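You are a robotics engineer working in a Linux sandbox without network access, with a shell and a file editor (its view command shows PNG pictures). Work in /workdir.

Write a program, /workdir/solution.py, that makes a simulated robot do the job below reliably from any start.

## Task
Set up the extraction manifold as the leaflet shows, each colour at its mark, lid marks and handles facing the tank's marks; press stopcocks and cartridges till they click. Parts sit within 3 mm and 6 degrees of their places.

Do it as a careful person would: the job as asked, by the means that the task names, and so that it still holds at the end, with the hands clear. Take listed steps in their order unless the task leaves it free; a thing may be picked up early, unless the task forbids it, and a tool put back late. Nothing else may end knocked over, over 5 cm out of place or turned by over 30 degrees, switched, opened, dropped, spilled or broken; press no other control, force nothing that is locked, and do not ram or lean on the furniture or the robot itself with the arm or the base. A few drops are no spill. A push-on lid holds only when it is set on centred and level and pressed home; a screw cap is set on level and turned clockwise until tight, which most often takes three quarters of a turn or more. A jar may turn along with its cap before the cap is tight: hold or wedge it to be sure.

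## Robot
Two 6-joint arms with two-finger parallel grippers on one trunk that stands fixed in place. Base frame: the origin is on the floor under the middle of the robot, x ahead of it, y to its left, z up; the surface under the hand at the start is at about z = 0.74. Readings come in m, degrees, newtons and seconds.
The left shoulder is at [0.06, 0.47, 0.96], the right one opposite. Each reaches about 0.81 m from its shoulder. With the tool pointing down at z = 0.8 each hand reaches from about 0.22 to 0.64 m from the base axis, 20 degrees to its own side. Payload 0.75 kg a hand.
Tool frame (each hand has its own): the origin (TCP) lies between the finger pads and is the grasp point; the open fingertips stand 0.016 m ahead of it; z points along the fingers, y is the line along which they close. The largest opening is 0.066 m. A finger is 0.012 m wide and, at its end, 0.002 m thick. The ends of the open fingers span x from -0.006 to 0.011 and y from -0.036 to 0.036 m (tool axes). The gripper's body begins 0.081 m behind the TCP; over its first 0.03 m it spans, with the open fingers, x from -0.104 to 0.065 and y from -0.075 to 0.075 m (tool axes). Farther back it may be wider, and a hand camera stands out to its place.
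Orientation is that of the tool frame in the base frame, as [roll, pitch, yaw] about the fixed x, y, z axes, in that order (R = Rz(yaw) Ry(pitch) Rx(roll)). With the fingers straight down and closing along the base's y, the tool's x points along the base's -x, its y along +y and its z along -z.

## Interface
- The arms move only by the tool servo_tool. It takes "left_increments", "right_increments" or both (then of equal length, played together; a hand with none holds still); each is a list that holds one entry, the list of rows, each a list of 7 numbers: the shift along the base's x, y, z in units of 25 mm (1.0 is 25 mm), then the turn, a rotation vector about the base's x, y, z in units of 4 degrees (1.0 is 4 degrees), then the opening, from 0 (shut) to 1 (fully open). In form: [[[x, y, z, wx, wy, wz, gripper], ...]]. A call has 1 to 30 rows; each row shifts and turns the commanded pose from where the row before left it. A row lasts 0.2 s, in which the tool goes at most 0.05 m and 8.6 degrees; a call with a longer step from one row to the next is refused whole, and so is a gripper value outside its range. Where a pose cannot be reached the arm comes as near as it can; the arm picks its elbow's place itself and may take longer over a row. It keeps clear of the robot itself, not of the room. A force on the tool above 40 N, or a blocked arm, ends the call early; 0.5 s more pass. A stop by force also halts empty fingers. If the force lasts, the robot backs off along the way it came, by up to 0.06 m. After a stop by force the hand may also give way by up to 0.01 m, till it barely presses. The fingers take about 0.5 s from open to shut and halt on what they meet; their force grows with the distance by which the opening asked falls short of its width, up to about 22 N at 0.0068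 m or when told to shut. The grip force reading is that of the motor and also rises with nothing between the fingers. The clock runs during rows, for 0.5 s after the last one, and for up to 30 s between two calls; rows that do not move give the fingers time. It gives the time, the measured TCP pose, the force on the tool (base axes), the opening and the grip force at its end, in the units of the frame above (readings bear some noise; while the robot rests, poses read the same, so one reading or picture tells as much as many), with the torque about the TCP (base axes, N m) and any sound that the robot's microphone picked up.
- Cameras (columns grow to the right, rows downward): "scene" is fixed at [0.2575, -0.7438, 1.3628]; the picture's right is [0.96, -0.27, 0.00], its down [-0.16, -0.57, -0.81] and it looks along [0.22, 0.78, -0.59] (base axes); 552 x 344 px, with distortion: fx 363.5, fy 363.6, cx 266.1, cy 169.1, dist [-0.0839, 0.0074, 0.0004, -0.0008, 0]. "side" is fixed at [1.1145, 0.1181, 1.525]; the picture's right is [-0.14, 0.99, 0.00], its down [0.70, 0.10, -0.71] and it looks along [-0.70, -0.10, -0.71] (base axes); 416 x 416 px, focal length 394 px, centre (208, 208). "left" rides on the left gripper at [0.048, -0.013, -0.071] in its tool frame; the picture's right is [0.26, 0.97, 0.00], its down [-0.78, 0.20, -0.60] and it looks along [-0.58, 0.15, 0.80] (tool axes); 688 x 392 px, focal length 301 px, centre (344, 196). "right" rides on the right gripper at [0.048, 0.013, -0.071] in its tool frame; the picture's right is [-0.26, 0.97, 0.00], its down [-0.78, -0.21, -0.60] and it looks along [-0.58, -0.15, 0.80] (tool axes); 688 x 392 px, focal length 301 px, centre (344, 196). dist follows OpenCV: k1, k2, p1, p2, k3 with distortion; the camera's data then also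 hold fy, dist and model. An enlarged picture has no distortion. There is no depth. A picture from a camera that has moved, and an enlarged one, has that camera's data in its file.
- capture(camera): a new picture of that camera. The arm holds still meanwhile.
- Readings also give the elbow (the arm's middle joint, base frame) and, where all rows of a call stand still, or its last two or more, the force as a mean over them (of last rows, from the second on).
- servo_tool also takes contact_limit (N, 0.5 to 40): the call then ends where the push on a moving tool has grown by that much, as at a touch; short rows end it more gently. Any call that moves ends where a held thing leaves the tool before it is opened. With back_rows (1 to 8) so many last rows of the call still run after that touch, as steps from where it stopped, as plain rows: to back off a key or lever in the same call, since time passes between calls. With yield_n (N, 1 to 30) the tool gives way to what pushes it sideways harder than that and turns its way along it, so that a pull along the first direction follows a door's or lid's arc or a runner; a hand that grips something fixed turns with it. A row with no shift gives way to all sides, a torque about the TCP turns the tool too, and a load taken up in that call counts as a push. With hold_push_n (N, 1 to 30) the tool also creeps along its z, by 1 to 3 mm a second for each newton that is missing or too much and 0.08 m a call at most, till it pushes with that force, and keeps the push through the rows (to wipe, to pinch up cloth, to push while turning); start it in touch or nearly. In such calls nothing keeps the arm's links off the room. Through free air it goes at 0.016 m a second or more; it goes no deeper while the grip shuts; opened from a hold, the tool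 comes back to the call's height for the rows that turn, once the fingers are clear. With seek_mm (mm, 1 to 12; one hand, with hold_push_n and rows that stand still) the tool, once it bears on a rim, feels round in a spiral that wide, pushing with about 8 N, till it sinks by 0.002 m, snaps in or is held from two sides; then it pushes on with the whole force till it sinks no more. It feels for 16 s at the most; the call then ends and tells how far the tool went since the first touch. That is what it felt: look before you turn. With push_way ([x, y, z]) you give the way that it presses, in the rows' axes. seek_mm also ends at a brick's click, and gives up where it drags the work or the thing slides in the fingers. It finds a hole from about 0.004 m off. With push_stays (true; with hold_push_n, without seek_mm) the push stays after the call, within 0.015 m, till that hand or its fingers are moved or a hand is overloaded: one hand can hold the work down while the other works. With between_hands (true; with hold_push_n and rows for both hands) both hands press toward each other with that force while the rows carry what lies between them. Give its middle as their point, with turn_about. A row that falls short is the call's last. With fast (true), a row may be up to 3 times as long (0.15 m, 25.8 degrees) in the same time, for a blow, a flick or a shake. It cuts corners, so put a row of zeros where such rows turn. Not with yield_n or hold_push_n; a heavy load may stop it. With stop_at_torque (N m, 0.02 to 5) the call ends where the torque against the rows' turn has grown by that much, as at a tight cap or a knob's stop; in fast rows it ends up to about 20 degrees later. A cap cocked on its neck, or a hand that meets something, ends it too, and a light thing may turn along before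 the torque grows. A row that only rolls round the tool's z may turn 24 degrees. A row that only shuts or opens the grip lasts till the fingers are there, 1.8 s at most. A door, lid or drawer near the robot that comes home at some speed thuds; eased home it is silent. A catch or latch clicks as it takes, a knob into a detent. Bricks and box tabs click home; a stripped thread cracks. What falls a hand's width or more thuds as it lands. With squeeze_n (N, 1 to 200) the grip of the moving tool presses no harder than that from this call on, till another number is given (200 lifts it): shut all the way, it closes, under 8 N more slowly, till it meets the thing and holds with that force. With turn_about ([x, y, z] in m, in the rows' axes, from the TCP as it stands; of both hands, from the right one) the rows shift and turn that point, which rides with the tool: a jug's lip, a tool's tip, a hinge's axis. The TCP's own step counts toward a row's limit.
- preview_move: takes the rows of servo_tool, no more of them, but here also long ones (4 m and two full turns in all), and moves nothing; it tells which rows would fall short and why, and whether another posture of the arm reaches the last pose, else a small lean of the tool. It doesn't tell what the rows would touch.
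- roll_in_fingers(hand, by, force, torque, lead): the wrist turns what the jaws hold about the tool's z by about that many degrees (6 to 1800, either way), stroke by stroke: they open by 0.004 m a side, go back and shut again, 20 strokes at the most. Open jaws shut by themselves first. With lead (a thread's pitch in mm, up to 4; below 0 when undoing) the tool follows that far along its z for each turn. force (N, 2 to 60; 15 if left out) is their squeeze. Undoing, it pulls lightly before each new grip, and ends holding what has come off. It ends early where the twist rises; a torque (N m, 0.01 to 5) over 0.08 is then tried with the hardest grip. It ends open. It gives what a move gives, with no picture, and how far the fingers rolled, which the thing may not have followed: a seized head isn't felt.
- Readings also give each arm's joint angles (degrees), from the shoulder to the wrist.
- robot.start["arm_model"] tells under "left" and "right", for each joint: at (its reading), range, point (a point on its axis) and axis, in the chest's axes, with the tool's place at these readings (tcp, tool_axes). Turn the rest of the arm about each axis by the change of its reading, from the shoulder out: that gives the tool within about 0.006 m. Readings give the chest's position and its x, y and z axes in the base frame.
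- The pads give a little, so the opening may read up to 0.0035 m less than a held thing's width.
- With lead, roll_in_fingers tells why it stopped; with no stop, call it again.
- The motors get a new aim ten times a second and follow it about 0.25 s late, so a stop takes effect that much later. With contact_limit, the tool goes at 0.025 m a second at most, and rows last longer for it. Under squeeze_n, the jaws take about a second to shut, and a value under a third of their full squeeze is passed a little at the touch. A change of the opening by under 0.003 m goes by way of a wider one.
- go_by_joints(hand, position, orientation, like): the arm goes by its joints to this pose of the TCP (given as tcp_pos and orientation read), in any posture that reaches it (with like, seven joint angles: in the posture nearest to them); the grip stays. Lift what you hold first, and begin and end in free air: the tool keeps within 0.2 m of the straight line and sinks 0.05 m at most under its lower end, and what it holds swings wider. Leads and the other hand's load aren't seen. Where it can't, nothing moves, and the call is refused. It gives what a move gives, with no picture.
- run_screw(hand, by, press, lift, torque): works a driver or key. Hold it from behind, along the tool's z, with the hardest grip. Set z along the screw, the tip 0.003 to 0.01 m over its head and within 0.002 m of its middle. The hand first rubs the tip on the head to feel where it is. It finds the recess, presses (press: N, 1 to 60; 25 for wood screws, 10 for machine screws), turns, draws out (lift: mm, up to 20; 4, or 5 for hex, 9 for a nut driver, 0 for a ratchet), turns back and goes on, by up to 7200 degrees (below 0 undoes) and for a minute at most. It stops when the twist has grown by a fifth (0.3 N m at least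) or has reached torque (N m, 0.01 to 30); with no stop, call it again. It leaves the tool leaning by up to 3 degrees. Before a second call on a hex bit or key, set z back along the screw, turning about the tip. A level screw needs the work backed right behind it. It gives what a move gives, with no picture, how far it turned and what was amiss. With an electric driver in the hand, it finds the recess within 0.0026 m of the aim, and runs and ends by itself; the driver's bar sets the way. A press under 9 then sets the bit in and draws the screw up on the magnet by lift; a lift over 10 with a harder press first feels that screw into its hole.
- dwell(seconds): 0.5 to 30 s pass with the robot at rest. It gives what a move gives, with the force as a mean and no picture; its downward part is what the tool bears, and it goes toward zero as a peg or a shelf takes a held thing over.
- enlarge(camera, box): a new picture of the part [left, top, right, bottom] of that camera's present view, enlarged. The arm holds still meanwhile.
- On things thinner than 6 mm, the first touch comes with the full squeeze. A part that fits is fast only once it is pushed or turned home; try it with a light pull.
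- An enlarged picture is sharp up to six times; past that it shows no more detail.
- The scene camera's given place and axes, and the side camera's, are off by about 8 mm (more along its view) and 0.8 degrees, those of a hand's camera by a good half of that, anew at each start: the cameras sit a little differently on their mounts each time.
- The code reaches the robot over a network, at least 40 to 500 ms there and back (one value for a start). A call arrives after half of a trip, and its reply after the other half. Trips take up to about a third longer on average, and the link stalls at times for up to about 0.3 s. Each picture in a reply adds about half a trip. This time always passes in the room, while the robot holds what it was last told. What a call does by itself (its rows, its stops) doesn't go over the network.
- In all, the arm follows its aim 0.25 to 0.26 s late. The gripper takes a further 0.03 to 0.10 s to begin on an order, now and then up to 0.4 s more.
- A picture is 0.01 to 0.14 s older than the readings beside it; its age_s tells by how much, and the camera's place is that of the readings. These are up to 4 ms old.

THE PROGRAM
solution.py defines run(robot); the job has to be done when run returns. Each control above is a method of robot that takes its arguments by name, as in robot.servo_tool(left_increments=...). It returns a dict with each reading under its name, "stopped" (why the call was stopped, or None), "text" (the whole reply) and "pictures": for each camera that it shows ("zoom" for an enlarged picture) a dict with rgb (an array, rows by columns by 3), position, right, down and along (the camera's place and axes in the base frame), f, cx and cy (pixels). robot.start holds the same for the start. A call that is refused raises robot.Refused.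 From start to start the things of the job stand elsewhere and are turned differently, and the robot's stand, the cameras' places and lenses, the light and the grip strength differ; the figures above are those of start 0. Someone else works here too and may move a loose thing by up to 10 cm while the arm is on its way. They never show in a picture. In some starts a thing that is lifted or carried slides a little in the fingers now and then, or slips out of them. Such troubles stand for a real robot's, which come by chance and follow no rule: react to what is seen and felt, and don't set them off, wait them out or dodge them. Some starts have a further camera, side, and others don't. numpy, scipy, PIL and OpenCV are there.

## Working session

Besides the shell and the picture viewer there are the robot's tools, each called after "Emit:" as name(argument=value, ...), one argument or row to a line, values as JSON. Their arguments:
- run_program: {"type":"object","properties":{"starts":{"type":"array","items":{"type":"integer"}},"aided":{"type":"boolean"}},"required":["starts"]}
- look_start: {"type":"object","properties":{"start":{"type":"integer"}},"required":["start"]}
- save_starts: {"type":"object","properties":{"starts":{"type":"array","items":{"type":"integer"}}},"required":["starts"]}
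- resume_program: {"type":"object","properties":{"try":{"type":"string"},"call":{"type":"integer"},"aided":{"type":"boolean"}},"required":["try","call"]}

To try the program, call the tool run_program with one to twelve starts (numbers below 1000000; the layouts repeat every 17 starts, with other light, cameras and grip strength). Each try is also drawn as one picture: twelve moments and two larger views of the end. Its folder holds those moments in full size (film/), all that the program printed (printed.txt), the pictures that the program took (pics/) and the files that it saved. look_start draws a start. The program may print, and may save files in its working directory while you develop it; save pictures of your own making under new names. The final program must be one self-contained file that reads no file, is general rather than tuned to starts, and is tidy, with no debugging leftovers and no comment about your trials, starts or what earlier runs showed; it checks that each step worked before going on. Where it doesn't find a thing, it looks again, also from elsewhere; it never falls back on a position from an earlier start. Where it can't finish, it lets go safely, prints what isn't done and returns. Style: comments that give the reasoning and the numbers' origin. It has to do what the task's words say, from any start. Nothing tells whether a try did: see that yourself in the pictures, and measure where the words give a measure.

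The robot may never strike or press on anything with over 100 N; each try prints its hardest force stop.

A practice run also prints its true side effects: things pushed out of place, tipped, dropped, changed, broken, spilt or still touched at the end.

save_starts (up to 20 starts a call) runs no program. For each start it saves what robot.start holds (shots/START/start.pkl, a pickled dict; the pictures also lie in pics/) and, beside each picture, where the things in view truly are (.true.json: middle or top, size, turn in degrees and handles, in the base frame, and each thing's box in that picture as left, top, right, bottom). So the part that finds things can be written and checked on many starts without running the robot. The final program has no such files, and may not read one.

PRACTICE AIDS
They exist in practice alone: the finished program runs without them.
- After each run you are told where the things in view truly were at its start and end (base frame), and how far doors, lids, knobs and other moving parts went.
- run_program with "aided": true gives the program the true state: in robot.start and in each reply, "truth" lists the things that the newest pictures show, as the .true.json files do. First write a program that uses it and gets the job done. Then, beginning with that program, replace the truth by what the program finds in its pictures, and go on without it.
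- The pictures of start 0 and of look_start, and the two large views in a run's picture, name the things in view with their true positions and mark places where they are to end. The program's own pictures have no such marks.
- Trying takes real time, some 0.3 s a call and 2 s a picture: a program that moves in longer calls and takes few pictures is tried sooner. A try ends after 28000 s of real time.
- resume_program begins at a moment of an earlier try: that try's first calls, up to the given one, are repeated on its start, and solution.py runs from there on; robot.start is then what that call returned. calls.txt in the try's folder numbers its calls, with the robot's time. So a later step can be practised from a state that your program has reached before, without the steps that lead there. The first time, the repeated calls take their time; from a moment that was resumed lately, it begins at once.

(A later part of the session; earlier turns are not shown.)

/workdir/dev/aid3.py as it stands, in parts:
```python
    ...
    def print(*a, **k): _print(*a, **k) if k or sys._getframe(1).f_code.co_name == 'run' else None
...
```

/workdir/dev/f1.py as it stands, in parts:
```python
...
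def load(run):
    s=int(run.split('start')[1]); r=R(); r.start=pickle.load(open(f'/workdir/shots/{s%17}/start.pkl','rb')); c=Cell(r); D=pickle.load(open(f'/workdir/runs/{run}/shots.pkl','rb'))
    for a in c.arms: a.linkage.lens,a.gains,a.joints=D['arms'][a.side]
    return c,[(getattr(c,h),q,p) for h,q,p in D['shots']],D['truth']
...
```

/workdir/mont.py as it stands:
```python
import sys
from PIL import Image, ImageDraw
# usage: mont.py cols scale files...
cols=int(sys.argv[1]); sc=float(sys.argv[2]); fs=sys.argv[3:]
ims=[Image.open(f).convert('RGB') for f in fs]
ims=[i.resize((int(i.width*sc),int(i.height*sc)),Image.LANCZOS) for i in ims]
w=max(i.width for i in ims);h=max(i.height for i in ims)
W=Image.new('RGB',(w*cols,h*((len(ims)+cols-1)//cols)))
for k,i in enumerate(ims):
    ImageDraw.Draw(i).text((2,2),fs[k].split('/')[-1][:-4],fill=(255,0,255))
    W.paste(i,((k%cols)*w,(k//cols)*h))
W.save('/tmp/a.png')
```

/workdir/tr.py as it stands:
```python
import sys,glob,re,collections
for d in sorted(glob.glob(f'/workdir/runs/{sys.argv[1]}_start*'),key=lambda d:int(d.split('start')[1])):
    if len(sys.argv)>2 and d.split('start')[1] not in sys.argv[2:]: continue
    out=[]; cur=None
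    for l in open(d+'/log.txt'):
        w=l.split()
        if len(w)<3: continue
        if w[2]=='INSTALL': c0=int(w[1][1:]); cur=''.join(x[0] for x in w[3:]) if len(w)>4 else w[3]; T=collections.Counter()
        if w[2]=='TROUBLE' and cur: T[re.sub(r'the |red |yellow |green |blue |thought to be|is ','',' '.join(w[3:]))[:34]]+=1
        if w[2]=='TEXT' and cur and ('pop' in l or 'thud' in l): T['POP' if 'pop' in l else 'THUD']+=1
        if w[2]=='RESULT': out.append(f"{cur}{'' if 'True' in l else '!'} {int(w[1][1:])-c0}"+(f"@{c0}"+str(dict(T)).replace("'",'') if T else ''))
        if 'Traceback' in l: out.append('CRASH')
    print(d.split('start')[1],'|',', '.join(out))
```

Emit:
run_program(
  starts=[0,4,6,7,9,13,16,2,14,15],
  aided=true,
)

```text
start 0: the program ran to its end; ended at 1571 s after 751 calls; force stops 0; side effects: none; picture: runs/023_start0/film.png
truly, at the start (base frame, m): glass manifold tank middle [0.476, 0.067, 0.795], turned 8.0 degrees; white tube rack middle [0.509, 0.307, 0.793], turned -89.0 degrees; manifold lid middle [0.607, 0.3, 0.768], turned -90.0 degrees; red collection tube middle [0.45, 0.274, 0.789], turned -90.0 degrees; yellow collection tube middle [0.45, 0.378, 0.789], turned -90.0 degrees; green collection tube middle [0.45, 0.222, 0.789], turned -90.0 degrees; blue collection tube middle [0.45, 0.326, 0.789], turned -90.0 degrees; red stopcock middle [0.699, -0.186, 0.75], turned 176.0 degrees; red extraction cartridge middle [0.529, -0.051, 0.749], turned -178.0 degrees; yellow stopcock middle [0.381, -0.149, 0.75], turned -25.0 degrees; yellow extraction cartridge middle [0.485, -0.075, 0.749], turned -47.0 degrees; green stopcock middle [0.692, -0.292, 0.75], turned 136.0 degrees; green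 extraction cartridge middle [0.684, -0.257, 0.749], turned -88.0 degrees; blue stopcock middle [0.43, -0.364, 0.75], turned 57.0 degrees; blue extraction cartridge middle [0.62, -0.134, 0.749], turned -179.0 degrees; manifold tube board middle [0.525, 0.3, 0.756], turned -90.0 degrees
truly, at the end (base frame, m): glass manifold tank middle [0.476, 0.067, 0.795], turned 8.0 degrees; white tube rack middle [0.458, 0.066, 0.801], turned -172.0 degrees; manifold lid middle [0.46, 0.065, 0.848], turned 8.0 degrees; green collection tube middle [0.477, 0.068, 0.801], turned -145.0 degrees; blue collection tube middle [0.516, 0.073, 0.801], turned -153.0 degrees; red extraction cartridge middle [0.401, 0.057, 0.921], turned 176.0 degrees; yellow stopcock middle [0.441, 0.059, 0.877], turned 10.0 degrees; yellow extraction cartridge middle [0.441, 0.062, 0.921], turned -171.0 degrees; green stopcock middle [0.481, 0.064, 0.877], turned 9.0 degrees; green extraction cartridge middle [0.48, 0.068, 0.921], turned -179.0 degrees; blue stopcock middle [0.52, 0.07, 0.877], turned 9.0 degrees; blue extraction cartridge middle [0.519, 0.073, 0.921], turned 112.0 degrees; manifold tube board middle [0.525, 0.3, 0.756], turned -90.0 degrees; manifold cartridge board middle [0.539, -0.346, 0.759], turned -89.0 degrees
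seated 14 missing 0 751 316 2884 216 332

start 4: the program ran to its end; ended at 1349 s after 809 calls; force stops 0; side effects: none; picture: runs/023_start4/film.png
truly, at the start (base frame, m): glass manifold tank middle [0.439, 0.084, 0.795], turned 6.0 degrees; white tube rack middle [0.337, 0.35, 0.791], turned 92.0 degrees; manifold lid middle [0.557, 0.35, 0.768], turned -90.0 degrees; red collection tube middle [0.4, 0.324, 0.789], turned -90.0 degrees; yellow collection tube middle [0.4, 0.428, 0.789], turned -90.0 degrees; green collection tube middle [0.4, 0.272, 0.789], turned -90.0 degrees; blue collection tube middle [0.4, 0.376, 0.789], turned -90.0 degrees; red stopcock middle [0.499, -0.038, 0.75], turned -33.0 degrees; red extraction cartridge middle [0.537, -0.389, 0.749], turned -104.0 degrees; yellow stopcock middle [0.637, -0.114, 0.75], turned 15.0 degrees; yellow extraction cartridge middle [0.426, -0.099, 0.749], turned 29.0 degrees; green stopcock middle [0.391, -0.389, 0.75], turned 119.0 degrees; green extraction cartridge middle [0.465, -0.387, 0.753], turned -179.0 degrees; blue stopcock middle [0.566, -0.206, 0.75], turned -84.0 degrees; blue extraction cartridge middle [0.37, -0.202, 0.752], turned 135.0 degrees; manifold tube board middle [0.475, 0.35, 0.756], turned -90.0 degrees
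truly, at the end (base frame, m): glass manifold tank middle [0.439, 0.084, 0.795], turned 6.0 degrees; white tube rack middle [0.421, 0.082, 0.801], turned 5.0 degrees; manifold lid middle [0.423, 0.082, 0.848], turned 6.0 degrees; green collection tube middle [0.442, 0.083, 0.801], turned -118.0 degrees; blue collection tube middle [0.482, 0.088, 0.801], turned -140.0 degrees; red stopcock middle [0.364, 0.072, 0.877], turned 8.0 degrees; red extraction cartridge middle [0.363, 0.076, 0.921], turned 90.0 degrees; yellow stopcock middle [0.403, 0.077, 0.877], turned 4.0 degrees; yellow extraction cartridge middle [0.403, 0.08, 0.921], turned -161.0 degrees; green stopcock middle [0.443, 0.081, 0.877], turned 7.0 degrees; green extraction cartridge middle [0.443, 0.084, 0.921], turned 171.0 degrees; blue stopcock middle [0.483, 0.085, 0.877], turned 5.0 degrees; blue extraction cartridge middle [0.482, 0.089, 0.921], turned 171.0 degrees; manifold tube board middle [0.475, 0.35, 0.756], turned -90.0 degrees; manifold cartridge board middle [0.475, -0.26, 0.759], turned -90.0 degrees
seated 14 missing 0 809 369 2723 219 331

start 6: the program ran to its end; ended at 1569 s after 994 calls; force stops 0; side effects: none; picture: runs/023_start6/film.png
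truly, at the start (base frame, m): glass manifold tank middle [0.436, 0.009, 0.795], turned -13.0 degrees; white tube rack middle [0.425, 0.3, 0.793], turned -90.0 degrees; manifold lid middle [0.507, 0.3, 0.768], turned -90.0 degrees; red collection tube middle [0.35, 0.274, 0.789], turned -90.0 degrees; yellow collection tube middle [0.35, 0.378, 0.789], turned -90.0 degrees; green collection tube middle [0.35, 0.222, 0.789], turned -90.0 degrees; blue collection tube middle [0.35, 0.326, 0.789], turned -90.0 degrees; red stopcock middle [0.303, -0.198, 0.75], turned 0.0 degrees; red extraction cartridge middle [0.529, -0.335, 0.749], turned -13.0 degrees; yellow stopcock middle [0.296, -0.401, 0.75], turned -113.0 degrees; yellow extraction cartridge middle [0.357, -0.154, 0.749], turned 21.0 degrees; green stopcock middle [0.53, -0.094, 0.75], turned -158.0 degrees; green extraction cartridge middle [0.596, -0.145, 0.749], turned -4.0 degrees; blue stopcock middle [0.546, -0.203, 0.75], turned 110.0 degrees; blue extraction cartridge middle [0.484, -0.458, 0.749], turned -20.0 degrees; manifold tube board middle [0.425, 0.3, 0.756], turned -90.0 degrees
truly, at the end (base frame, m): glass manifold tank middle [0.436, 0.009, 0.795], turned -13.0 degrees; white tube rack middle [0.421, 0.014, 0.801], turned 167.0 degrees; manifold lid middle [0.42, 0.013, 0.855], turned -13.0 degrees; red collection tube middle [0.362, 0.029, 0.801], turned -169.0 degrees; yellow collection tube middle [0.401, 0.019, 0.801], turned -174.0 degrees; green collection tube middle [0.441, 0.01, 0.801], turned -58.0 degrees; blue collection tube middle [0.48, 0.0, 0.801], turned 105.0 degrees; red stopcock middle [0.303, -0.198, 0.75], turned 0.0 degrees; red extraction cartridge middle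 [0.529, -0.335, 0.749], turned -13.0 degrees; yellow stopcock middle [0.296, -0.401, 0.75], turned -113.0 degrees; yellow extraction cartridge middle [0.357, -0.154, 0.749], turned 21.0 degrees; green stopcock middle [0.53, -0.094, 0.75], turned -158.0 degrees; green extraction cartridge middle [0.596, -0.145, 0.749], turned -4.0 degrees; blue stopcock middle [0.546, -0.203, 0.75], turned 110.0 degrees; blue extraction cartridge middle [0.484, -0.458, 0.749], turned -20.0 degrees; manifold cartridge board middle [0.425, -0.31, 0.759], turned -90.0 degrees
seated 5 missing 0 994 365 2782 216 327

start 7: the program ran to its end; ended at 2339 s after 1220 calls; force stops 0; side effects: none; picture: runs/023_start7/film.png
truly, at the start (base frame, m): glass manifold tank middle [0.411, -0.06, 0.795], turned -88.0 degrees; white tube rack middle [0.445, 0.311, 0.793], turned -91.0 degrees; manifold lid middle [0.557, 0.25, 0.768], turned -90.0 degrees; red collection tube middle [0.4, 0.224, 0.789], turned -90.0 degrees; yellow collection tube middle [0.4, 0.328, 0.789], turned -90.0 degrees; green collection tube middle [0.4, 0.172, 0.789], turned -90.0 degrees; blue collection tube middle [0.4, 0.276, 0.789], turned -90.0 degrees; red stopcock middle [0.342, -0.322, 0.75], turned 109.0 degrees; red extraction cartridge middle [0.641, -0.366, 0.749], turned -155.0 degrees; yellow stopcock middle [0.47, -0.22, 0.75], turned -105.0 degrees; yellow extraction cartridge middle [0.308, -0.238, 0.749], turned 126.0 degrees; green stopcock middle [0.534, -0.257, 0.75], turned -8.0 degrees; green extraction cartridge middle [0.342, -0.45, 0.749], turned -61.0 degrees; blue stopcock middle [0.517, -0.033, 0.75], turned 47.0 degrees; blue extraction cartridge middle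 [0.37, -0.293, 0.749], turned -6.0 degrees; manifold cartridge board middle [0.492, -0.4, 0.759], turned -87.0 degrees
truly, at the end (base frame, m): glass manifold tank middle [0.411, -0.06, 0.795], turned -88.0 degrees; white tube rack middle [0.409, -0.042, 0.801], turned -88.0 degrees; manifold lid middle [0.41, -0.044, 0.848], turned -88.0 degrees; red stopcock middle [0.323, -0.339, 0.75], turned -62.0 degrees; red extraction cartridge middle [0.641, -0.366, 0.749], turned -155.0 degrees; yellow stopcock middle [0.626, -0.459, 0.75], turned -39.0 degrees; yellow extraction cartridge middle [0.308, -0.238, 0.749], turned 126.0 degrees; green stopcock middle [0.517, -0.256, 0.75], turned -103.0 degrees; green extraction cartridge middle [0.342, -0.45, 0.749], turned -61.0 degrees; blue stopcock middle [0.321, -0.376, 0.75], turned -109.0 degrees; blue extraction cartridge middle [0.372, -0.293, 0.749], turned -6.0 degrees; manifold cartridge board middle [0.492, -0.4, 0.759], turned -87.0 degrees; manifold tube board middle [0.475, 0.25, 0.756], turned -90.0 degrees
seated 6 missing 0 1220 316 3786 289 327

start 9: the program ran to its end; ended at 2122 s after 1026 calls; force stops 0; side effects: none; picture: runs/023_start9/film.png
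truly, at the start (base frame, m): glass manifold tank middle [0.528, 0.039, 0.795], turned -84.0 degrees; white tube rack middle [0.381, 0.076, 0.785], turned 69.0 degrees; manifold lid middle [0.557, 0.35, 0.768], turned -90.0 degrees; red collection tube middle [0.4, 0.324, 0.789], turned -90.0 degrees; yellow collection tube middle [0.4, 0.428, 0.789], turned -90.0 degrees; green collection tube middle [0.4, 0.272, 0.789], turned -90.0 degrees; blue collection tube middle [0.4, 0.376, 0.789], turned -90.0 degrees; red stopcock middle [0.523, -0.138, 0.749], turned -70.0 degrees; red extraction cartridge middle [0.307, -0.146, 0.749], turned 101.0 degrees; yellow stopcock middle [0.482, -0.188, 0.757], turned -29.0 degrees; yellow extraction cartridge middle [0.409, -0.423, 0.749], turned -122.0 degrees; green stopcock middle [0.58, -0.21, 0.75], turned 180.0 degrees; green extraction cartridge middle [0.34, -0.278, 0.749], turned -133.0 degrees; blue stopcock middle [0.361, -0.326, 0.75], turned 139.0 degrees; blue extraction cartridge middle [0.358, -0.128, 0.749], turned 41.0 degrees; manifold tube board middle [0.475, 0.35, 0.756], turned -90.0 degrees
truly, at the end (base frame, m): glass manifold tank middle [0.555, 0.031, 0.795], turned -85.0 degrees; white tube rack middle [0.551, 0.048, 0.801], turned 95.0 degrees; manifold lid middle [0.554, 0.047, 0.848], turned -85.0 degrees; yellow collection tube middle [0.548, 0.069, 0.801], turned -95.0 degrees; green collection tube middle [0.553, 0.028, 0.801], turned -53.0 degrees; blue collection tube middle [0.556, -0.011, 0.801], turned -41.0 degrees; red stopcock middle [0.545, 0.107, 0.877], turned -84.0 degrees; red extraction cartridge middle [0.548, 0.107, 0.921], turned 145.0 degrees; yellow stopcock middle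 [0.548, 0.067, 0.877], turned -85.0 degrees; yellow extraction cartridge middle [0.552, 0.067, 0.921], turned -54.0 degrees; green stopcock middle [0.552, 0.027, 0.877], turned -85.0 degrees; green extraction cartridge middle [0.555, 0.027, 0.921], turned -58.0 degrees; blue stopcock middle [0.556, -0.013, 0.877], turned -84.0 degrees; blue extraction cartridge middle [0.559, -0.012, 0.921], turned -111.0 degrees; manifold tube board middle [0.475, 0.35, 0.756], turned -90.0 degrees; manifold cartridge board middle [0.475, -0.26, 0.759], turned -90.0 degrees
seated 14 missing 0 1026 369 3904 328 332

start 13: the program ran to its end; ended at 620 s after 379 calls; force stops 0; side effects: none; picture: runs/023_start13/film.png
truly, at the start (base frame, m): glass manifold tank middle [0.43, 0.049, 0.795], turned 167.0 degrees; white tube rack middle [0.49, 0.398, 0.793], turned -90.0 degrees; manifold lid middle [0.557, 0.35, 0.768], turned -90.0 degrees; red collection tube middle [0.4, 0.324, 0.789], turned -90.0 degrees; yellow collection tube middle [0.4, 0.428, 0.789], turned -90.0 degrees; green collection tube middle [0.4, 0.272, 0.789], turned -90.0 degrees; blue collection tube middle [0.4, 0.376, 0.789], turned -90.0 degrees; red stopcock middle [0.402, -0.267, 0.757], turned 113.0 degrees; red extraction cartridge middle [0.361, -0.236, 0.751], turned -92.0 degrees; yellow stopcock middle [0.493, -0.412, 0.75], turned -172.0 degrees; yellow extraction cartridge middle [0.51, -0.384, 0.749], turned 84.0 degrees; green stopcock middle [0.469, -0.257, 0.757], turned -32.0 degrees; green extraction cartridge middle [0.501, -0.107, 0.749], turned 25.0 degrees; blue stopcock middle [0.638, -0.136, 0.75], turned 71.0 degrees; blue extraction cartridge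 middle [0.597, -0.324, 0.749], turned 94.0 degrees; manifold tube board middle [0.475, 0.35, 0.756], turned -90.0 degrees
truly, at the end (base frame, m): glass manifold tank middle [0.43, 0.049, 0.795], turned 167.0 degrees; white tube rack middle [0.445, 0.046, 0.801], turned 166.0 degrees; manifold lid middle [0.468, 0.19, 0.761], turned -180.0 degrees; red collection tube middle [0.503, 0.032, 0.801], turned -106.0 degrees; yellow collection tube middle [0.465, 0.041, 0.801], turned 166.0 degrees; green collection tube middle [0.425, 0.051, 0.801], turned -153.0 degrees; blue collection tube middle [0.387, 0.06, 0.801], turned -160.0 degrees; red stopcock middle [0.402, -0.267, 0.757], turned 113.0 degrees; red extraction cartridge middle [0.361, -0.236, 0.751], turned -92.0 degrees; yellow stopcock middle [0.493, -0.412, 0.75], turned -172.0 degrees; yellow extraction cartridge middle [0.51, -0.384, 0.749], turned 84.0 degrees; green stopcock middle [0.469, -0.257, 0.757], turned -32.0 degrees; green extraction cartridge middle [0.501, -0.107, 0.749], turned 25.0 degrees; blue stopcock middle [0.638, -0.136, 0.75], turned 71.0 degrees; blue extraction cartridge middle [0.597, -0.324, 0.749], turned 94.0 degrees; manifold tube board middle [0.475, 0.35, 0.756], turned -90.0 degrees
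seated 5 missing 0 379 156 1203 94 327

start 16: the program ran to its end; ended at 1514 s after 754 calls; force stops 0; side effects: none; picture: runs/023_start16/film.png
truly, at the start (base frame, m): glass manifold tank middle [0.343, -0.01, 0.795], turned -101.0 degrees; white tube rack middle [0.425, 0.3, 0.793], turned -90.0 degrees; manifold lid middle [0.507, 0.3, 0.768], turned -90.0 degrees; red collection tube middle [0.35, 0.274, 0.789], turned -90.0 degrees; yellow collection tube middle [0.35, 0.378, 0.789], turned -90.0 degrees; green collection tube middle [0.35, 0.222, 0.789], turned -90.0 degrees; blue collection tube middle [0.35, 0.326, 0.789], turned -90.0 degrees; red stopcock middle [0.47, -0.425, 0.75], turned -180.0 degrees; red extraction cartridge middle [0.513, 0.06, 0.749], turned -104.0 degrees; yellow stopcock middle [0.539, -0.38, 0.75], turned -78.0 degrees; yellow extraction cartridge middle [0.517, -0.077, 0.749], turned -123.0 degrees; green stopcock middle [0.502, -0.18, 0.75], turned -94.0 degrees; green extraction cartridge middle [0.31, -0.368, 0.749], turned -151.0 degrees; blue stopcock middle [0.481, -0.471, 0.75], turned 125.0 degrees; blue extraction cartridge middle [0.341, -0.453, 0.749], turned 8.0 degrees; manifold cartridge board middle [0.425, -0.31, 0.759], turned -90.0 degrees
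truly, at the end (base frame, m): glass manifold tank middle [0.343, -0.009, 0.795], turned -101.0 degrees; white tube rack middle [0.346, 0.006, 0.801], turned -101.0 degrees; manifold lid middle [0.346, 0.006, 0.848], turned -101.0 degrees; red stopcock middle [0.354, 0.066, 0.877], turned -103.0 degrees; red extraction cartridge middle [0.357, 0.065, 0.921], turned -59.0 degrees; yellow stopcock middle [0.346, 0.026, 0.877], turned -102.0 degrees; yellow extraction cartridge middle [0.35, 0.026, 0.921], turned 106.0 degrees; green stopcock middle [0.338, -0.013, 0.877], turned -102.0 degrees; green extraction cartridge middle [0.342, -0.014, 0.921], turned 117.0 degrees; blue stopcock middle [0.331, -0.052, 0.877], turned -100.0 degrees; blue extraction cartridge middle [0.334, -0.053, 0.921], turned 131.0 degrees; manifold cartridge board middle [0.425, -0.31, 0.759], turned -90.0 degrees; manifold tube board middle [0.425, 0.3, 0.756], turned -90.0 degrees
seated 14 missing 0 754 280 2958 193 325

start 2: the program ran to its end; ended at 1437 s after 814 calls; force stops 0; side effects: none; picture: runs/023_start2/film.png
truly, at the start (base frame, m): glass manifold tank middle [0.51, -0.06, 0.795], turned -94.0 degrees; white tube rack middle [0.326, 0.319, 0.79], turned -86.0 degrees; manifold lid middle [0.557, 0.25, 0.768], turned -90.0 degrees; red collection tube middle [0.4, 0.224, 0.789], turned -90.0 degrees; yellow collection tube middle [0.4, 0.328, 0.789], turned -90.0 degrees; green collection tube middle [0.4, 0.172, 0.789], turned -90.0 degrees; blue collection tube middle [0.4, 0.276, 0.789], turned -90.0 degrees; red stopcock middle [0.297, -0.219, 0.75], turned -119.0 degrees; red extraction cartridge middle [0.607, -0.314, 0.749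], turned -1.0 degrees; yellow stopcock middle [0.419, -0.061, 0.75], turned 61.0 degrees; yellow extraction cartridge middle [0.49, -0.267, 0.757], turned 126.0 degrees; green stopcock middle [0.295, -0.36, 0.75], turned -62.0 degrees; green extraction cartridge middle [0.582, -0.361, 0.752], turned -92.0 degrees; blue stopcock middle [0.603, -0.041, 0.75], turned -159.0 degrees; blue extraction cartridge middle [0.326, -0.299, 0.749], turned 45.0 degrees; manifold cartridge board middle [0.476, -0.352, 0.759], turned -92.0 degrees
truly, at the end (base frame, m): glass manifold tank middle [0.471, -0.064, 0.795], turned -112.0 degrees; white tube rack middle [0.477, -0.047, 0.801], turned 67.0 degrees; manifold lid middle [0.478, -0.049, 0.848], turned -113.0 degrees; red stopcock middle [0.497, 0.008, 0.877], turned -112.0 degrees; red extraction cartridge middle [0.607, -0.314, 0.749], turned -1.0 degrees; yellow stopcock middle [0.482, -0.029, 0.877], turned -112.0 degrees; yellow extraction cartridge middle [0.49, -0.267, 0.757], turned 126.0 degrees; green stopcock middle [0.467, -0.066, 0.877], turned -110.0 degrees; green extraction cartridge middle [0.582, -0.361, 0.752], turned -92.0 degrees; blue stopcock middle [0.603, -0.041, 0.75], turned -159.0 degrees; blue extraction cartridge middle [0.326, -0.299, 0.749], turned 45.0 degrees; manifold cartridge board middle [0.476, -0.352, 0.759], turned -92.0 degrees; manifold tube board middle [0.475, 0.25, 0.756], turned -90.0 degrees
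seated 9 missing 0 814 285 2680 187 327

start 14: the program ran to its end; ended at 2718 s after 1160 calls; force stops 0; side effects: none; picture: runs/023_start14/film.png
truly, at the start (base frame, m): glass manifold tank middle [0.555, -0.031, 0.795], turned -86.0 degrees; white tube rack middle [0.475, 0.3, 0.793], turned -90.0 degrees; manifold lid middle [0.336, 0.034, 0.76], turned 94.0 degrees; red collection tube middle [0.4, 0.274, 0.789], turned -90.0 degrees; yellow collection tube middle [0.4, 0.378, 0.789], turned -90.0 degrees; green collection tube middle [0.4, 0.222, 0.789], turned -90.0 degrees; blue collection tube middle [0.4, 0.326, 0.789], turned -90.0 degrees; red stopcock middle [0.402, -0.25, 0.757], turned -3.0 degrees; red extraction cartridge middle [0.367, -0.15, 0.749], turned 135.0 degrees; yellow stopcock middle [0.453, -0.071, 0.75], turned 76.0 degrees; yellow extraction cartridge middle [0.335, -0.239, 0.749], turned -1.0 degrees; green stopcock middle [0.577, -0.409, 0.75], turned -65.0 degrees; green extraction cartridge middle [0.431, -0.458, 0.749], turned 79.0 degrees; blue stopcock middle [0.388, 0.009, 0.75], turned -129.0 degrees; blue extraction cartridge middle [0.59, -0.343, 0.749], turned 178.0 degrees; manifold tube board middle [0.475, 0.3, 0.756], turned -90.0 degrees
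truly, at the end (base frame, m): glass manifold tank middle [0.555, -0.031, 0.795], turned -86.0 degrees; white tube rack middle [0.553, -0.015, 0.801], turned -86.0 degrees; manifold lid middle [0.554, -0.015, 0.848], turned -87.0 degrees; red collection tube middle [0.548, 0.045, 0.801], turned -51.0 degrees; red stopcock middle [0.546, 0.045, 0.877], turned -89.0 degrees; red extraction cartridge middle [0.55, 0.045, 0.921], turned 121.0 degrees; yellow stopcock middle [0.549, 0.005, 0.877], turned -88.0 degrees; yellow extraction cartridge middle [0.553, 0.005, 0.921], turned 146.0 degrees; green stopcock middle [0.551, -0.035, 0.877], turned -84.0 degrees; green extraction cartridge middle [0.555, -0.035, 0.921], turned -138.0 degrees; blue stopcock middle [0.554, -0.075, 0.877], turned -89.0 degrees; blue extraction cartridge middle [0.557, -0.075, 0.921], turned 180.0 degrees; manifold tube board middle [0.475, 0.3, 0.756], turned -90.0 degrees; manifold cartridge board middle [0.475, -0.31, 0.759], turned -90.0 degrees
seated 14 missing 0 1160 393 4847 280 331

start 15: the program ran to its end; ended at 2400 s after 1316 calls; force stops 0; side effects: spe cartridge blue on the floor; picture: runs/023_start15/film.png
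truly, at the start (base frame, m): glass manifold tank middle [0.573, -0.065, 0.795], turned 88.0 degrees; white tube rack middle [0.467, 0.262, 0.793], turned 87.0 degrees; manifold lid middle [0.557, 0.25, 0.768], turned -90.0 degrees; red collection tube middle [0.4, 0.224, 0.789], turned -90.0 degrees; yellow collection tube middle [0.4, 0.328, 0.789], turned -90.0 degrees; green collection tube middle [0.4, 0.172, 0.789], turned -90.0 degrees; blue collection tube middle [0.4, 0.276, 0.789], turned -90.0 degrees; red stopcock middle [0.571, -0.405, 0.757], turned 58.0 degrees; red extraction cartridge middle [0.455, -0.079, 0.749], turned 88.0 degrees; yellow stopcock middle [0.337, -0.226, 0.75], turned 171.0 degrees; yellow extraction cartridge middle [0.54, -0.457, 0.756], turned -161.0 degrees; green stopcock middle [0.665, -0.357, 0.75], turned 69.0 degrees; green extraction cartridge middle [0.376, -0.291, 0.749], turned -168.0 degrees; blue stopcock middle [0.39, -0.111, 0.75], turned -7.0 degrees; blue extraction cartridge middle [0.467, -0.494, 0.752], turned 136.0 degrees; manifold tube board middle [0.475, 0.25, 0.756], turned -90.0 degrees
truly, at the end (base frame, m): glass manifold tank middle [0.573, -0.065, 0.795], turned 88.0 degrees; white tube rack middle [0.571, -0.082, 0.801], turned 87.0 degrees; manifold lid middle [0.571, -0.082, 0.848], turned 88.0 degrees; red collection tube middle [0.567, -0.143, 0.801], turned 72.0 degrees; yellow collection tube middle [0.57, -0.102, 0.801], turned -137.0 degrees; green collection tube middle [0.571, -0.061, 0.801], turned -153.0 degrees; blue collection tube middle [0.573, -0.022, 0.801], turned 151.0 degrees; red stopcock middle [0.572, -0.142, 0.877], turned 87.0 degrees; red extraction cartridge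 middle [0.569, -0.142, 0.921], turned 78.0 degrees; yellow stopcock middle [0.574, -0.102, 0.877], turned 88.0 degrees; yellow extraction cartridge middle [0.57, -0.102, 0.921], turned 83.0 degrees; green stopcock middle [0.576, -0.062, 0.877], turned 86.0 degrees; green extraction cartridge middle [0.572, -0.063, 0.921], turned -14.0 degrees; blue stopcock middle [0.577, -0.022, 0.877], turned 88.0 degrees; manifold cartridge board middle [0.505, -0.358, 0.759], turned -85.0 degrees; manifold tube board middle [0.475, 0.25, 0.756], turned -90.0 degrees
seated 13 missing 0 1316 685 4405 253 331
```

```bash
cd /workdir; python3 tr.py 023 | cut -c1-900
```

```text
0 | rack 36, rt 28, yt 30, gt 30, bt 37, lid 42@285{lid not where it was : 1}, rs 53, ys 88, gs 57, bs 46, rc 40, yc 43, gc 42, bc 51
2 | rack 43, rt 48, yt 46, gt 52, bt 42, lid 160@320{lid does not go in: 1}, rs! 51@480{None: 1}, ys 47, gs 68, bs! 82@646{right hand blocked: 1, there no way to take stopcock to i: 5, None: 1}, rs 54, bs! 14@782{there no way to take stopcock to i: 6, None: 1}, bs! 14@796{there no way to take stopcock to i: 6, None: 1}
4 | rack 41, rt 35, yt 32, gt 34, bt 33, lid 31, rs 53, ys 74, gs 52, bs 141@496{stopcock not where it was : 1}, rc 43, yc 41, gc 45, bc 39
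6 | rack 35, rt 29, yt 71@140{left hand blocked: 4}, gt 30, bt 89@241{tube has slipped in fingers: 1}, lid! 195@330{left hand blocked: 1, lid does not sit right: 5, None: 1}, lid! 242@525{lid does not sit right: 6, None: 1}, lid! 223@767{lid does not sit right: 6, None: 1}
7 | rack 69, rt 31, yt 61@185{fingers missed tube: 1, left arm was stopped: stopped in r: 1}, gt 27, bt 26, lid 31, rs! 118@330{fingers missed stopcock: 5, left hand blocked: 1, None: 1}, ys! 114@448{fingers missed stopcock: 6, None: 1}, gs! 123@562{fingers missed stopcock: 6, None: 1}, bs! 76@685{fingers missed stopcock: 6, None: 1}, rs! 113@761{fingers missed stopcock: 6, None: 1}, ys! 108@874{fingers missed stopcock: 6, None: 1}, gs! 108@982{fingers missed stopcock: 6, None: 1}, bs! 128@1090{fingers missed stopcock: 6, None: 1}
9 | rack 37, rt 32, yt 39, gt 46, bt 59@229{left hand blocked: 1}, lid 31, rs 135, ys 54, gs! 100@508{None: 1}, bs 52, gs! 103@660{None: 1}, gs 69@763{stopcock not where it was : 1}, rc 43@832{POP: 1}, yc 58@875{POP: 3}, gc 42@933{POP: 2}, bc 47
13 | rack 41, rt 54, yt 30, gt 34, bt 27, lid! 65@283{left arm was stopped: stopped in r: 1, there no way to take lid to its pl: 5, None: 1}, lid! 14@348{there no way to take lid to its pl: 6, None: 1}, lid! 14@362{there no way to take lid to its pl: 6, None: 1}
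14 | rack 67@88{left hand blocked: 1}, rt 60, yt 30, gt 31, bt 66@276{right hand blocked: 1}, lid 99@342{left hand blocked: 1}, rs 69@441{left hand blocked: 1}, ys 84@510{POP: 1}, gs 87, bs 88, rc! 70@769{POP: 1, stopcock has come out: 1, None: 1}, rs 84, yc 55@923{POP: 1}, gc 44, bc 47, rc 86@1069{POP: 2}
15 | rack 147@73{right hand blocked: 2}, rt 46, yt 54, gt 35, bt 44@355{left hand blocked: 1}, lid 63@399{right hand blocked: 1}, rs 51@462{THUD: 1}, ys 41, gs 57, bs 42, rc 48, yc 51, gc 72@752{POP: 2}, bc! 163@824{cartridge not where it was : 1, None: 1}, bc! 161@987{None: 1}, bc! 165@1148{None: 1}
16 | rack 41, rt 29, yt 34, gt 50@187{left hand blocked: 1}, bt 39, lid 46, rs 70, ys 67, gs 58, bs 54, rc 46, yc 43, gc 48, bc 42@708{POP: 1}
```

```bash
cd /workdir; cat lg.sh; ./lg.sh 023_start7 325 375 1 | cut -c1-170 | head -50; echo; grep -h -B3 "TROUBLE.*blocked" runs/023_start{6,14,15}/log.txt | cut -c1-130 | head -50
```

```text
#!/bin/bash
# lg.sh run from to [v]  : log lines between call numbers
awk -v a=$2 -v b=$3 -v v=${4:-0} '{c=substr($2,2)+0; if(c>=a&&c<=b&&(v||$3!~/^v[0-9]/)) {$1=""; print}}' /workdir/runs/$1/log.txt | sed 's/ yaw [-0-9./]*//; s/ zmax [-0-9.]*//' | cut -c2-150
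c325 v73 l lid m0.94 n167 [-0. 0.3 0. 0.6 0. 0. ] err [-3. 2.4 1.1] tilt 0.5/0
c325 v73 l tank m0.00 n0 [0. 0. 0. 0. 0. 0.] err [-3.3 2.2 0.6] tilt 0.1/0
c325 v74 r lid m0.88 n199 [-0.2 -0.6 0.8 -0. -0. -0.2] err [-3.2 1.6 1.9] tilt 0.1/0
c325 v74 r tank m0.89 n169 [-0.2 -0.8 2.9 0. 0.2 0.2] err [-3.2 1.4 3.4] tilt 0.3/0
c325 v73 l lid m0.94 n167 [-0. 0.2 0.1 0.3 -0. 0.1] err [-3. 2.4 1.1] tilt 0.5/0
c325 v73 l tank m0.00 n0 [0. 0. 0. 0. 0. 0.] err [-3.1 2.6 0.7] tilt 0.0/0
c325 v74 r lid m0.88 n199 [0. -0.5 0.5 -0.3 -0.1 -0.1] err [-2.9 1.9 1.5] tilt 0.1/0
c325 v74 r tank m0.88 n167 [-0.1 -0.6 1.5 0.3 0.3 0.1] err [-2.9 1.7 2.2] tilt 0.4/0
c325 v73 l lid m0.94 n167 [-0. 0.2 0.1 0.3 -0. 0.1] err [-3. 2.3 1.1] tilt 0.5/0
c325 v73 l tank m0.00 n0 [0. 0. 0. 0. 0. 0.] err [-3.1 2.5 0.7] tilt 0.0/0
c325 v74 r lid m0.88 n199 [0. -0.4 0.3 -0.2 -0.1 -0.1] err [-2.9 2. 1.3] tilt 0.1/0
c325 v74 r tank m0.88 n166 [-0.2 -0.1 0.2 0.6 0.7 0.1] err [-2.6 1.9 0.7] tilt 0.9/0
c325 MEASURE True off [-0.3 0.1 13. ] ang [0.1 0.1 0.1] truly [-0.1 -0.4 12.6] tilt 0
c325 ENTERED 19.0 off [-0.3 0.1 13. ] ang [0.1 0.1 0.1]
c327 grip left 66.0 66.1 [-0.1 0.3 0.1]
c330 v75 l lid m0.94 n154 [-0.5 0.4 1.5 0.2 -0.1 0.3] err [-3.3 3.4 1.5] tilt 0.3/0
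c330 v75 l tank m0.71 n21 [-0.4 -2. 0.4 -0.1 -0. 0.4] err [-3.4 0.5 1. ] tilt 0.1/0
c330 v76 r lid m0.95 n249 [-0.6 -1.3 2.6 -0.5 -0.2 -0. ] err [-3.4 2.1 2.6] tilt 0.5/0
c330 v76 r tank m0.87 n191 [-0.3 -1.4 4.3 -0.3 -0.2 0.2] err [-3.5 1.2 5. ] tilt 0.3/0
c330 v75 l lid m0.94 n154 [-0.1 1. 1. 0.5 -0. 0.1] err [-3.3 3.4 1.5] tilt 0.3/0
c330 v75 l tank m0.70 n21 [-0.1 -0.4 -0.3 0.1 -0.1 0.1] err [-3.3 1. 2. ] tilt 0.1/0
c330 v76 r lid m0.95 n248 [-0. -1.1 1.5 -0.3 -0.1 -0.1] err [-3.2 1.6 2.1] tilt 0.5/0
c330 v76 r tank m0.87 n191 [0. -0.9 2.1 -0.2 -0.2 -0.1] err [-3.3 0.8 4.4] tilt 0.3/0
c330 v75 l lid m0.94 n154 [-0.1 0.8 0.8 0.4 -0.1 0.1] err [-3.2 3.3 1.4] tilt 0.2/0
c330 v75 l tank m0.70 n21 [-0.1 -0.1 0. 0.1 -0. 0.1] err [-3.2 1.3 2.3] tilt 0.0/0
c330 v76 r lid m0.90 n248 [-0. -0.7 1. -0.2 -0.1 -0.1] err [-3.2 2. 1.5] tilt 0.4/0
c330 v76 r tank m0.85 n192 [-0. -0.5 1. 0. -0. -0.1] err [-3.2 1. 3.3] tilt 0.0/0
c330 MEASURE True off [-0.2 0.3 -1.1] ang [-0.2 -0.1 -0.4] truly [0.8 -0.4 0.5] tilt 0
c330 RESULT lid True truly [0.8 -0.4 0.5] tilt 0 cpu 5
c330 INSTALL red stopcock
c330 PLAN red stopcock 2.1R(-0,z12 l105)(0,z22 l15) [433. -12.6 1004.9]
c334 v77 r red stopcock m0.86 n68 [-1.2 -0.7 0.5 0.3 0.7 -0.5] err [-1.8 1.6 0.4] tilt 124.3/124
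c335 settle right 1 [-0.4 -0.3 -1.1 0.1 0.1 -0.1]
c338 settle right 2 [-0.4 -0.2 -0.5 -0.1 0.2 -0.1]
c339 grip right 0.0 11.6 [-0.1 0.4 0.2]
c341 v78 r red stopcock m0.70 n51 [0.2 0. 0.4 0.2 -0.3 -0.3] err [-1.7 1.6 -0.2] tilt 123.7/124
c341 PLAN red stopcock 2.1R(0,z12 l104)(0,z22 l15) [433. -12.6 1004.9]
c344 v79 l red stopcock m0.74 n79 [1.5 4.1 -1.8 3.9 -0.5 -3.9] err [-2.6 6. 0.6] tilt 60.9/64
c346 settle left 2 [-0.4 -0.1 -0.4 0.1 0.1 0. ]
c350 settle left 3 [0.2 -0. -2.3 0.2 0.3 0.1]
c351 grip left 0.0 0.0 [0.3 -0.1 0.1]
c351 TROUBLE the fingers missed the red stopcock
c352 grip left 10.0 9.9 [0.2 -0.3 0.4]
c354 grip right 0.0 11.6 [0.2 -0.9 0.3]
c355 v80 r red stopcock m0.62 n51 [-1.5 -4. 1.7 -3.4 1. 4.2] err [-4.4 3. 1.4] tilt 64.3/64
c355 PLAN red stopcock 2.0R(0,z12 l104)(0,z22 l15) [433. -12.6 1004.9]
c358 v81 l red stopcock m0.68 n75 [-0.6 3.7 -3.4 8.5 -2.4 -9.3] err [-3.5 4.6 0.1] tilt 57.3/65
c359 v82 r red stopcock m0.68 n50 [0.6 -3.7 3.4 -8.7 2.4 9.2] err [-4.7 3. 1.7] tilt 65.2/65
c359 PLAN red stopcock 2.0R(0,z12 l104)(0,z22 l15) [433. -12.6 1004.9]
c362 v83 l red stopcock m0.75 n79 [1.7 5.1 -1.4 3.5 -1. -3.9] err [-2.5 6.5 1.6] tilt 61.3/64

260s c140 INSTALL yellow tube
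260s c140 PLAN yellow tube 0.1L(1,z71 l15) 
270s c144 v33 l yellow tube m0.75 n24 [0.5 -0.5 0.7 0.3 -0.3 -0. ] err [7.2 -0.8 0.7] tilt 0.8/0 yaw -0.0/-90.0
274s c146 TROUBLE the left hand is blocked
--
276s c148 grip right 66.0 66.0 [0.4 0.3 0.5]
276s c148 PLAN yellow tube 0.1L(1,z71 l15) 
278s c151 v34 l yellow tube m0.75 n24 [-0.5 0.4 -0.6 0.2 0. -0. ] err [6.7 -0.5 0.1] tilt 0.8/0 yaw -0.0/-90.0
282s c153 TROUBLE the left hand is blocked
--
285s c155 grip right 66.0 66.0 [0.3 0.1 0. ]
285s c155 PLAN yellow tube 0.1L(1,z71 l15) 
287s c158 v35 l yellow tube m0.76 n25 [0.5 -0.1 0.2 -0. -0.1 0. ] err [7.2 -0.6 0.3] tilt 0.7/0 yaw -0.0/-90.0
290s c160 TROUBLE the left hand is blocked
--
293s c162 grip right 66.0 66.0 [0.2 -0. -0. ]
293s c162 PLAN yellow tube 0.1L(1,z71 l15) 
295s c165 v36 l yellow tube m0.75 n24 [-0.2 -0.1 0.5 -0.1 0. 0. ] err [7. -0.6 0.7] tilt 0.8/0 yaw -0.0/-90.0
300s c168 TROUBLE the left hand is blocked
--
620s c353 v77 r lid m0.78 n156 [-0.1 0. -0.2 -0.2 0.2 0.1] err [5.6 -0.7 -0.5] tilt 0.5/1 yaw -12.5/-13.0
620s c353 v77 r tank m0.92 n128 [0. -0.5 0.8 -0.3 -0.1 -0.1] err [7.1 -1.1 1.7] tilt 0.3/0 yaw -12.7/-13.0
620s c353 MEASURE True off [-0.2 -0.7 17.5] zmax 17.9 ang [-0.1 0.2 -0. ] truly [1.6 -0.5 18.6] tilt 1 yaw 0
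626s c356 TROUBLE the left hand is blocked
--
253s c108 v13 r rack m0.87 n137 [0.2 -0.3 -0.6 -0.7 -0.1 -0.2] err [1.5 2. -0.7] tilt 0.9/0 yaw 94.3/-86.0
253s c108 v13 r tank m0.77 n185 [-0.2 -0.2 0.5 0.3 0.6 0.1] err [1.7 1. 1.2] tilt 0.7/0 yaw -86.1/-86.0
253s c108 MEASURE True off [2.7 2.3 122.5] zmax 124.9 ang [1.1 -0.6 0.6] truly [-1. 2.3 123.4] tilt 0 yaw 0
262s c111 TROUBLE the left hand is blocked
--
687s c313 MEASURE True off [0.4 0.1 49.5] zmax 49.6 ang [0. 0.7 0.1] truly [0.2 0.8 49. ] tilt 1 yaw -89
696s c317 settle right 4 [0.3 0.3 -1.1 -0. -0.1 0.2]
698s c318 ENTERED 46.0 off [0.2 -0.4 42.4] zmax 42.4 ang [-0. -0.1 0.2]
705s c321 TROUBLE the right hand is blocked
--
873s c393 v82 r lid m0.95 n206 [-0.1 -0.2 0.1 -0.1 0.1 0.1] err [1.7 3.3 -0.2] tilt 2.7/3 yaw -85.9/-86.0
873s c393 v82 r tank m0.77 n178 [-0. 0.1 0.6 0.4 -0.5 0.1] err [1.9 2.6 1.2] tilt 0.7/0 yaw -86.0/-86.0
873s c393 MEASURE True off [0.9 -0.5 11.7] zmax 16.9 ang [-2.7 -0. -0.2] truly [-0.1 1.2 12.6] tilt 3 yaw 0
882s c397 TROUBLE the left hand is blocked
--
1077s c478 v102 r red stopcock m0.77 n57 [-0. -0. 0. -0.1 0.2 0.2] err [1.4 3.5 -0.2] tilt 0.3/0 yaw -85.3/-86.0
1077s c478 v102 r lid m0.84 n124 [-0.1 -0.2 0.2 0.1 -0. -0.1] err [2.6 2.3 -0.2] tilt 0.0/0 yaw -85.8/-86.0
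1077s c478 MEASURE True off [-0.1 0.3 15.7] zmax 15.7 ang [-0.1 -0.2 0.1] truly [0.7 0.8 15.6] tilt 0 yaw 0
1083s c480 TROUBLE the left hand is blocked
--
331s c149 v29 l rack m0.83 n145 [-0. 0.1 0.1 -0.1 0. -0. ] err [-2.4 2.8 0.7] tilt 0.6/1 yaw 88.1/88.0
331s c149 v29 l tank m0.74 n142 [-0.1 0.4 0.8 -0.5 0.2 -0. ] err [-2.2 1.9 1.8] tilt 0.5/0 yaw 88.4/88.0
331s c149 MEASURE True off [-0.2 1.8 91. ] zmax 92.0 ang [0.3 -0.7 -0.4] truly [-0.1 0.4 91.4] tilt 1 yaw 0
338s c152 TROUBLE the right hand is blocked
--
```

```bash
cd /workdir/dev; cat mv.py; python3 mv.py 023_start6 141 170 | cut -c1-200; cd ..; python3 - <<'EOF'
import pickle,glob,numpy as np
np.set_printoptions(precision=1,suppress=True)
for f in sorted(glob.glob('runs/02[23]_start*/shots.pkl'),key=lambda f:int(f.split('start')[1].split('/')[0])):
    d=pickle.load(open(f,'rb')); print(f[5:-10],*[v[0][:3,3]*1e3 for v in d['arms'].values()])
EOF
rm -f /tmp/a.png; python3 mont.py 3 0.7 runs/023_start7/v079.jpg runs/023_start7/v080.jpg runs/023_start6/v033.jpg; ls runs/023_start7/pics | head -12
```

```text
from v1 import *
def moves(run):
    f=open(f'/workdir/runs/{run}/moves.pkl','rb'); M=[]
    while True:
        try: M.append(pickle.load(f))
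        except Exception: return M
if __name__=='__main__':
    a,b=map(int,sys.argv[2:4]); ref=None
    for m in moves(sys.argv[1]):
        if a<=m['call']<=b:
            S=shift(.06,-.47 if m['side']=='right' else .47,.96); tcp=lambda q:S@links(q)[3]
            if ref is None: ref=tcp(m['q']); q=m['q']; print(q/DEG)
            print(m['call'],m['side'][0],len(m['aims']),'q0',(m['q0']-q)/DEG,'q',(m['q']-q)/DEG,'p0',np.round(step_between(ref,tcp(m['q0']))[:3]/MM,1),'p',np.round(step_between(ref,tcp(m['q']))[:3]/MM,1),'aim',np.round(step_between(ref,m['aims'][-1])[:3]/MM,1))
[ 19.91 -24.92 105.38   0.21  89.8  -20.22]
141 r 18 q0 [  4.86  71.06 -34.54  58.32  -5.1  -66.48] q [0. 0. 0. 0. 0. 0.] p0 [ 136.   272.8 -222.6] p [0. 0. 0.] aim [ 0.5 -0.   7.3]
143 l 19 q0 [-71.95  62.22 -38.54  -9.35 -16.51  70.45] q [-34.37  17.85  31.97  -5.2  -52.45  19.72] p0 [  60.   415.  -218.4] p [  40.6  767.8 -233.8] aim [  43.9  766.7 -230.6]
145 l 7 q0 [-34.31  17.87  31.91  -5.29 -52.36  19.93] q [-35.16  23.74  32.82  -4.   -58.29  18.4 ] p0 [  40.7  767.9 -233.6] p [  43.9  766.5 -264.1] aim [  50.4  764.9 -255.2]
146 l 4 q0 [-35.16  23.74  32.82  -4.   -58.29  18.4 ] q [-34.78  22.65  32.48  -4.88 -58.67  19.18] p0 [  43.9  766.5 -264.1] p [  49.8  765.4 -256.5] aim [  50.4  764.9 -255.2]
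147 l 3 q0 [-34.78  22.65  32.48  -4.88 -58.67  19.18] q [-34.78  22.66  32.48  -4.89 -58.69  19.19] p0 [  49.8  765.4 -256.5] p [  49.8  765.4 -256.6] aim [  53.3  764.3 -251.9]
148 r 3 q0 [-0.01 -0.05  0.09  0.04 -0.06  0.04] q [ 0.05  0.06 -0.08 -0.01  0.02  0.05] p0 [-0.2  0.  -0.2] p [0.2 0.3 0.2] aim [0.4 0.2 5.3]
150 l 5 q0 [-34.78  22.66  32.48  -4.89 -58.69  19.19] q [-35.38  17.84  32.25  -3.86 -52.64  18.07] p0 [  49.8  765.4 -256.6] p [  38.5  766.  -235.1] aim [  43.7  765.6 -230. ]
152 l 7 q0 [-35.39  17.87  32.3   -3.92 -52.61  18.1 ] q [-35.25  23.86  33.04  -2.89 -58.53  16.98] p0 [  38.   765.9 -235.5] p [  43.2  768.3 -265.6] aim [  49.9  764.9 -255.8]
153 l 4 q0 [-35.25  23.86  33.04  -2.89 -58.53  16.98] q [-35.17  22.8   32.25  -3.65 -58.29  17.93] p0 [  43.2  768.3 -265.6] p [  49.7  765.5 -256.7] aim [  49.9  764.9 -255.8]
154 l 3 q0 [-35.17  22.8   32.25  -3.65 -58.29  17.93] q [-35.16  22.8   32.27  -3.7  -58.31  18.07] p0 [  49.7  765.5 -256.7] p [  49.6  765.5 -256.8] aim [  53.1  764.4 -252.2]
155 r 3 q0 [ 0.03  0.   -0.01  0.03 -0.02  0.02] q [ 0.06  0.08 -0.08  0.01 -0.   -0.04] p0 [0.  0.3 0.1] p [0.3 0.4 0.1] aim [0.4 0.2 5.3]
157 l 5 q0 [-35.16  22.8   32.27  -3.7  -58.31  18.07] q [-35.87  17.99  32.39  -3.95 -52.95  17.87] p0 [  49.6  765.5 -256.8] p [  37.6  763.5 -236.3] aim [  43.2  765.6 -230.7]
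159 l 7 q0 [-35.81  17.96  32.38  -4.08 -52.83  18.08] q [-34.77  23.76  32.85  -4.07 -58.36  18.16] p0 [  37.3  763.6 -236.2] p [  44.4  768.3 -264.3] aim [  50.3  764.9 -255.7]
160 l 4 q0 [-34.77  23.76  32.85  -4.07 -58.36  18.16] q [-35.24  22.82  32.38  -3.03 -58.82  17.35] p0 [  44.4  768.3 -264.3] p [  50.7  766.1 -257. ] aim [  50.3  764.9 -255.7]
161 l 3 q0 [-35.24  22.82  32.38  -3.03 -58.82  17.35] q [-35.24  22.83  32.39  -3.03 -58.85  17.35] p0 [  50.7  766.1 -257. ] p [  50.7  766.1 -257.1] aim [  52.2  765.  -253.9]
162 r 3 q0 [ 0.04  0.05 -0.05  0.03 -0.02  0.01] q [ 0.05  0.1  -0.07  0.01 -0.02 -0.05] p0 [0.2 0.4 0.1] p [0.4 0.4 0. ] aim [0.4 0.2 5.3]
164 l 5 q0 [-35.24  22.83  32.39  -3.03 -58.85  17.35] q [-35.26  17.75  31.93  -3.86 -52.82  18.3 ] p0 [  50.7  766.1 -257.1] p [  41.5  765.8 -233. ] aim [  43.5  765.6 -230.5]
166 l 7 q0 [-35.25  17.72  31.91  -3.88 -52.77  18.31] q [-34.92  23.69  32.84  -4.04 -58.48  18.09] p0 [  41.6  765.8 -232.7] p [  44.8  767.5 -263.8] aim [  50.1  764.9 -255.2]
167 l 4 q0 [-34.92  23.69  32.84  -4.04 -58.48  18.09] q [-35.55  22.55  32.65  -4.09 -58.65  18.44] p0 [  44.8  767.5 -263.8] p [  47.8  763.2 -256.9] aim [  50.1  764.9 -255.2]
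168 l 4 q0 [-35.55  22.55  32.65  -4.09 -58.65  18.44] q [-35.02  23.27  33.33  -4.04 -58.65  18.1 ] p0 [  47.8  763.2 -256.9] p [  42.6  767.6 -263.6] aim [  50.1  764.9 -255.2]
169 l 3 q0 [-35.02  23.27  33.33  -4.04 -58.65  18.1 ] q [-35.01  23.25  33.3   -4.04 -58.6   18.1 ] p0 [  42.6  767.6 -263.6] p [  42.7  767.6 -263.4] aim [  47.1  766.2 -257.9]
170 l 8 q0 [-35.01  23.25  33.3   -4.04 -58.6   18.1 ] q [-34.98  16.08  29.17  -3.81 -48.22  17.95] p0 [  42.7  767.6 -263.4] p [  46.3  765.3 -214.3] aim [  45.9  764.8 -213.1]
023_start0 [ 40.8 -11.2 -90.3] [ 48.7  14.7 -85.1]
022_start1 [ 47.7 -16.3 -93. ] [ 48.6  12.9 -87.6]
023_start2 [ 44.8  -8.9 -92.9] [ 42.3  16.  -84.3]
022_start2 [ 44.9  -8.9 -92.9] [ 42.3  15.9 -84.2]
022_start3 [ 51.6 -10.9 -83.5] [ 46.7   9.6 -88.2]
023_start4 [ 38.6  -8.8 -87.3] [ 46.   12.6 -94.1]
022_start5 [ 38.4 -10.4 -87.3] [ 42.1  16.4 -84.4]
023_start6 [ 44.1 -13.6 -89. ] [ 43.2  14.8 -88. ]
023_start7 [ 46.3 -13.7 -86. ] [ 44.8  13.3 -90.4]
022_start8 [ 41.3 -14.8 -84.3] [ 41.2   8.8 -85.2]
023_start9 [ 39.3 -11.6 -87.5] [ 49.7  16.7 -90.8]
022_start10 [ 43.3 -11.5 -89.3] [ 48.   14.2 -88.9]
022_start11 [ 51.4 -15.  -93.4] [ 40.5   9.5 -82.5]
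022_start12 [ 51.8 -12.8 -90.4] [ 47.5  10.6 -81.3]
023_start13 [ 44.7 -10.6 -89.9] [ 47.    5.7 -86.4]
023_start14 [ 49.8  -9.6 -87.5] [ 54.2  12.1 -92.7]
022_start14 [ 49.8  -9.5 -87.5] [ 54.3  12.1 -92.7]
022_start15 [ 49.2 -11.  -92.3] [ 44.8  16.4 -82.4]
023_start15 [ 49.2 -11.  -92.2] [ 44.8  16.4 -82.4]
023_start16 [ 51.6 -14.1 -95.1] [ 38.9  15.3 -83.1]
000_left.json
000_left.png
000_right.json
000_right.png
000_scene.json
000_scene.png
000_side.json
000_side.png
008_left.json
008_left.png
010_zoom.json
010_zoom.png
```

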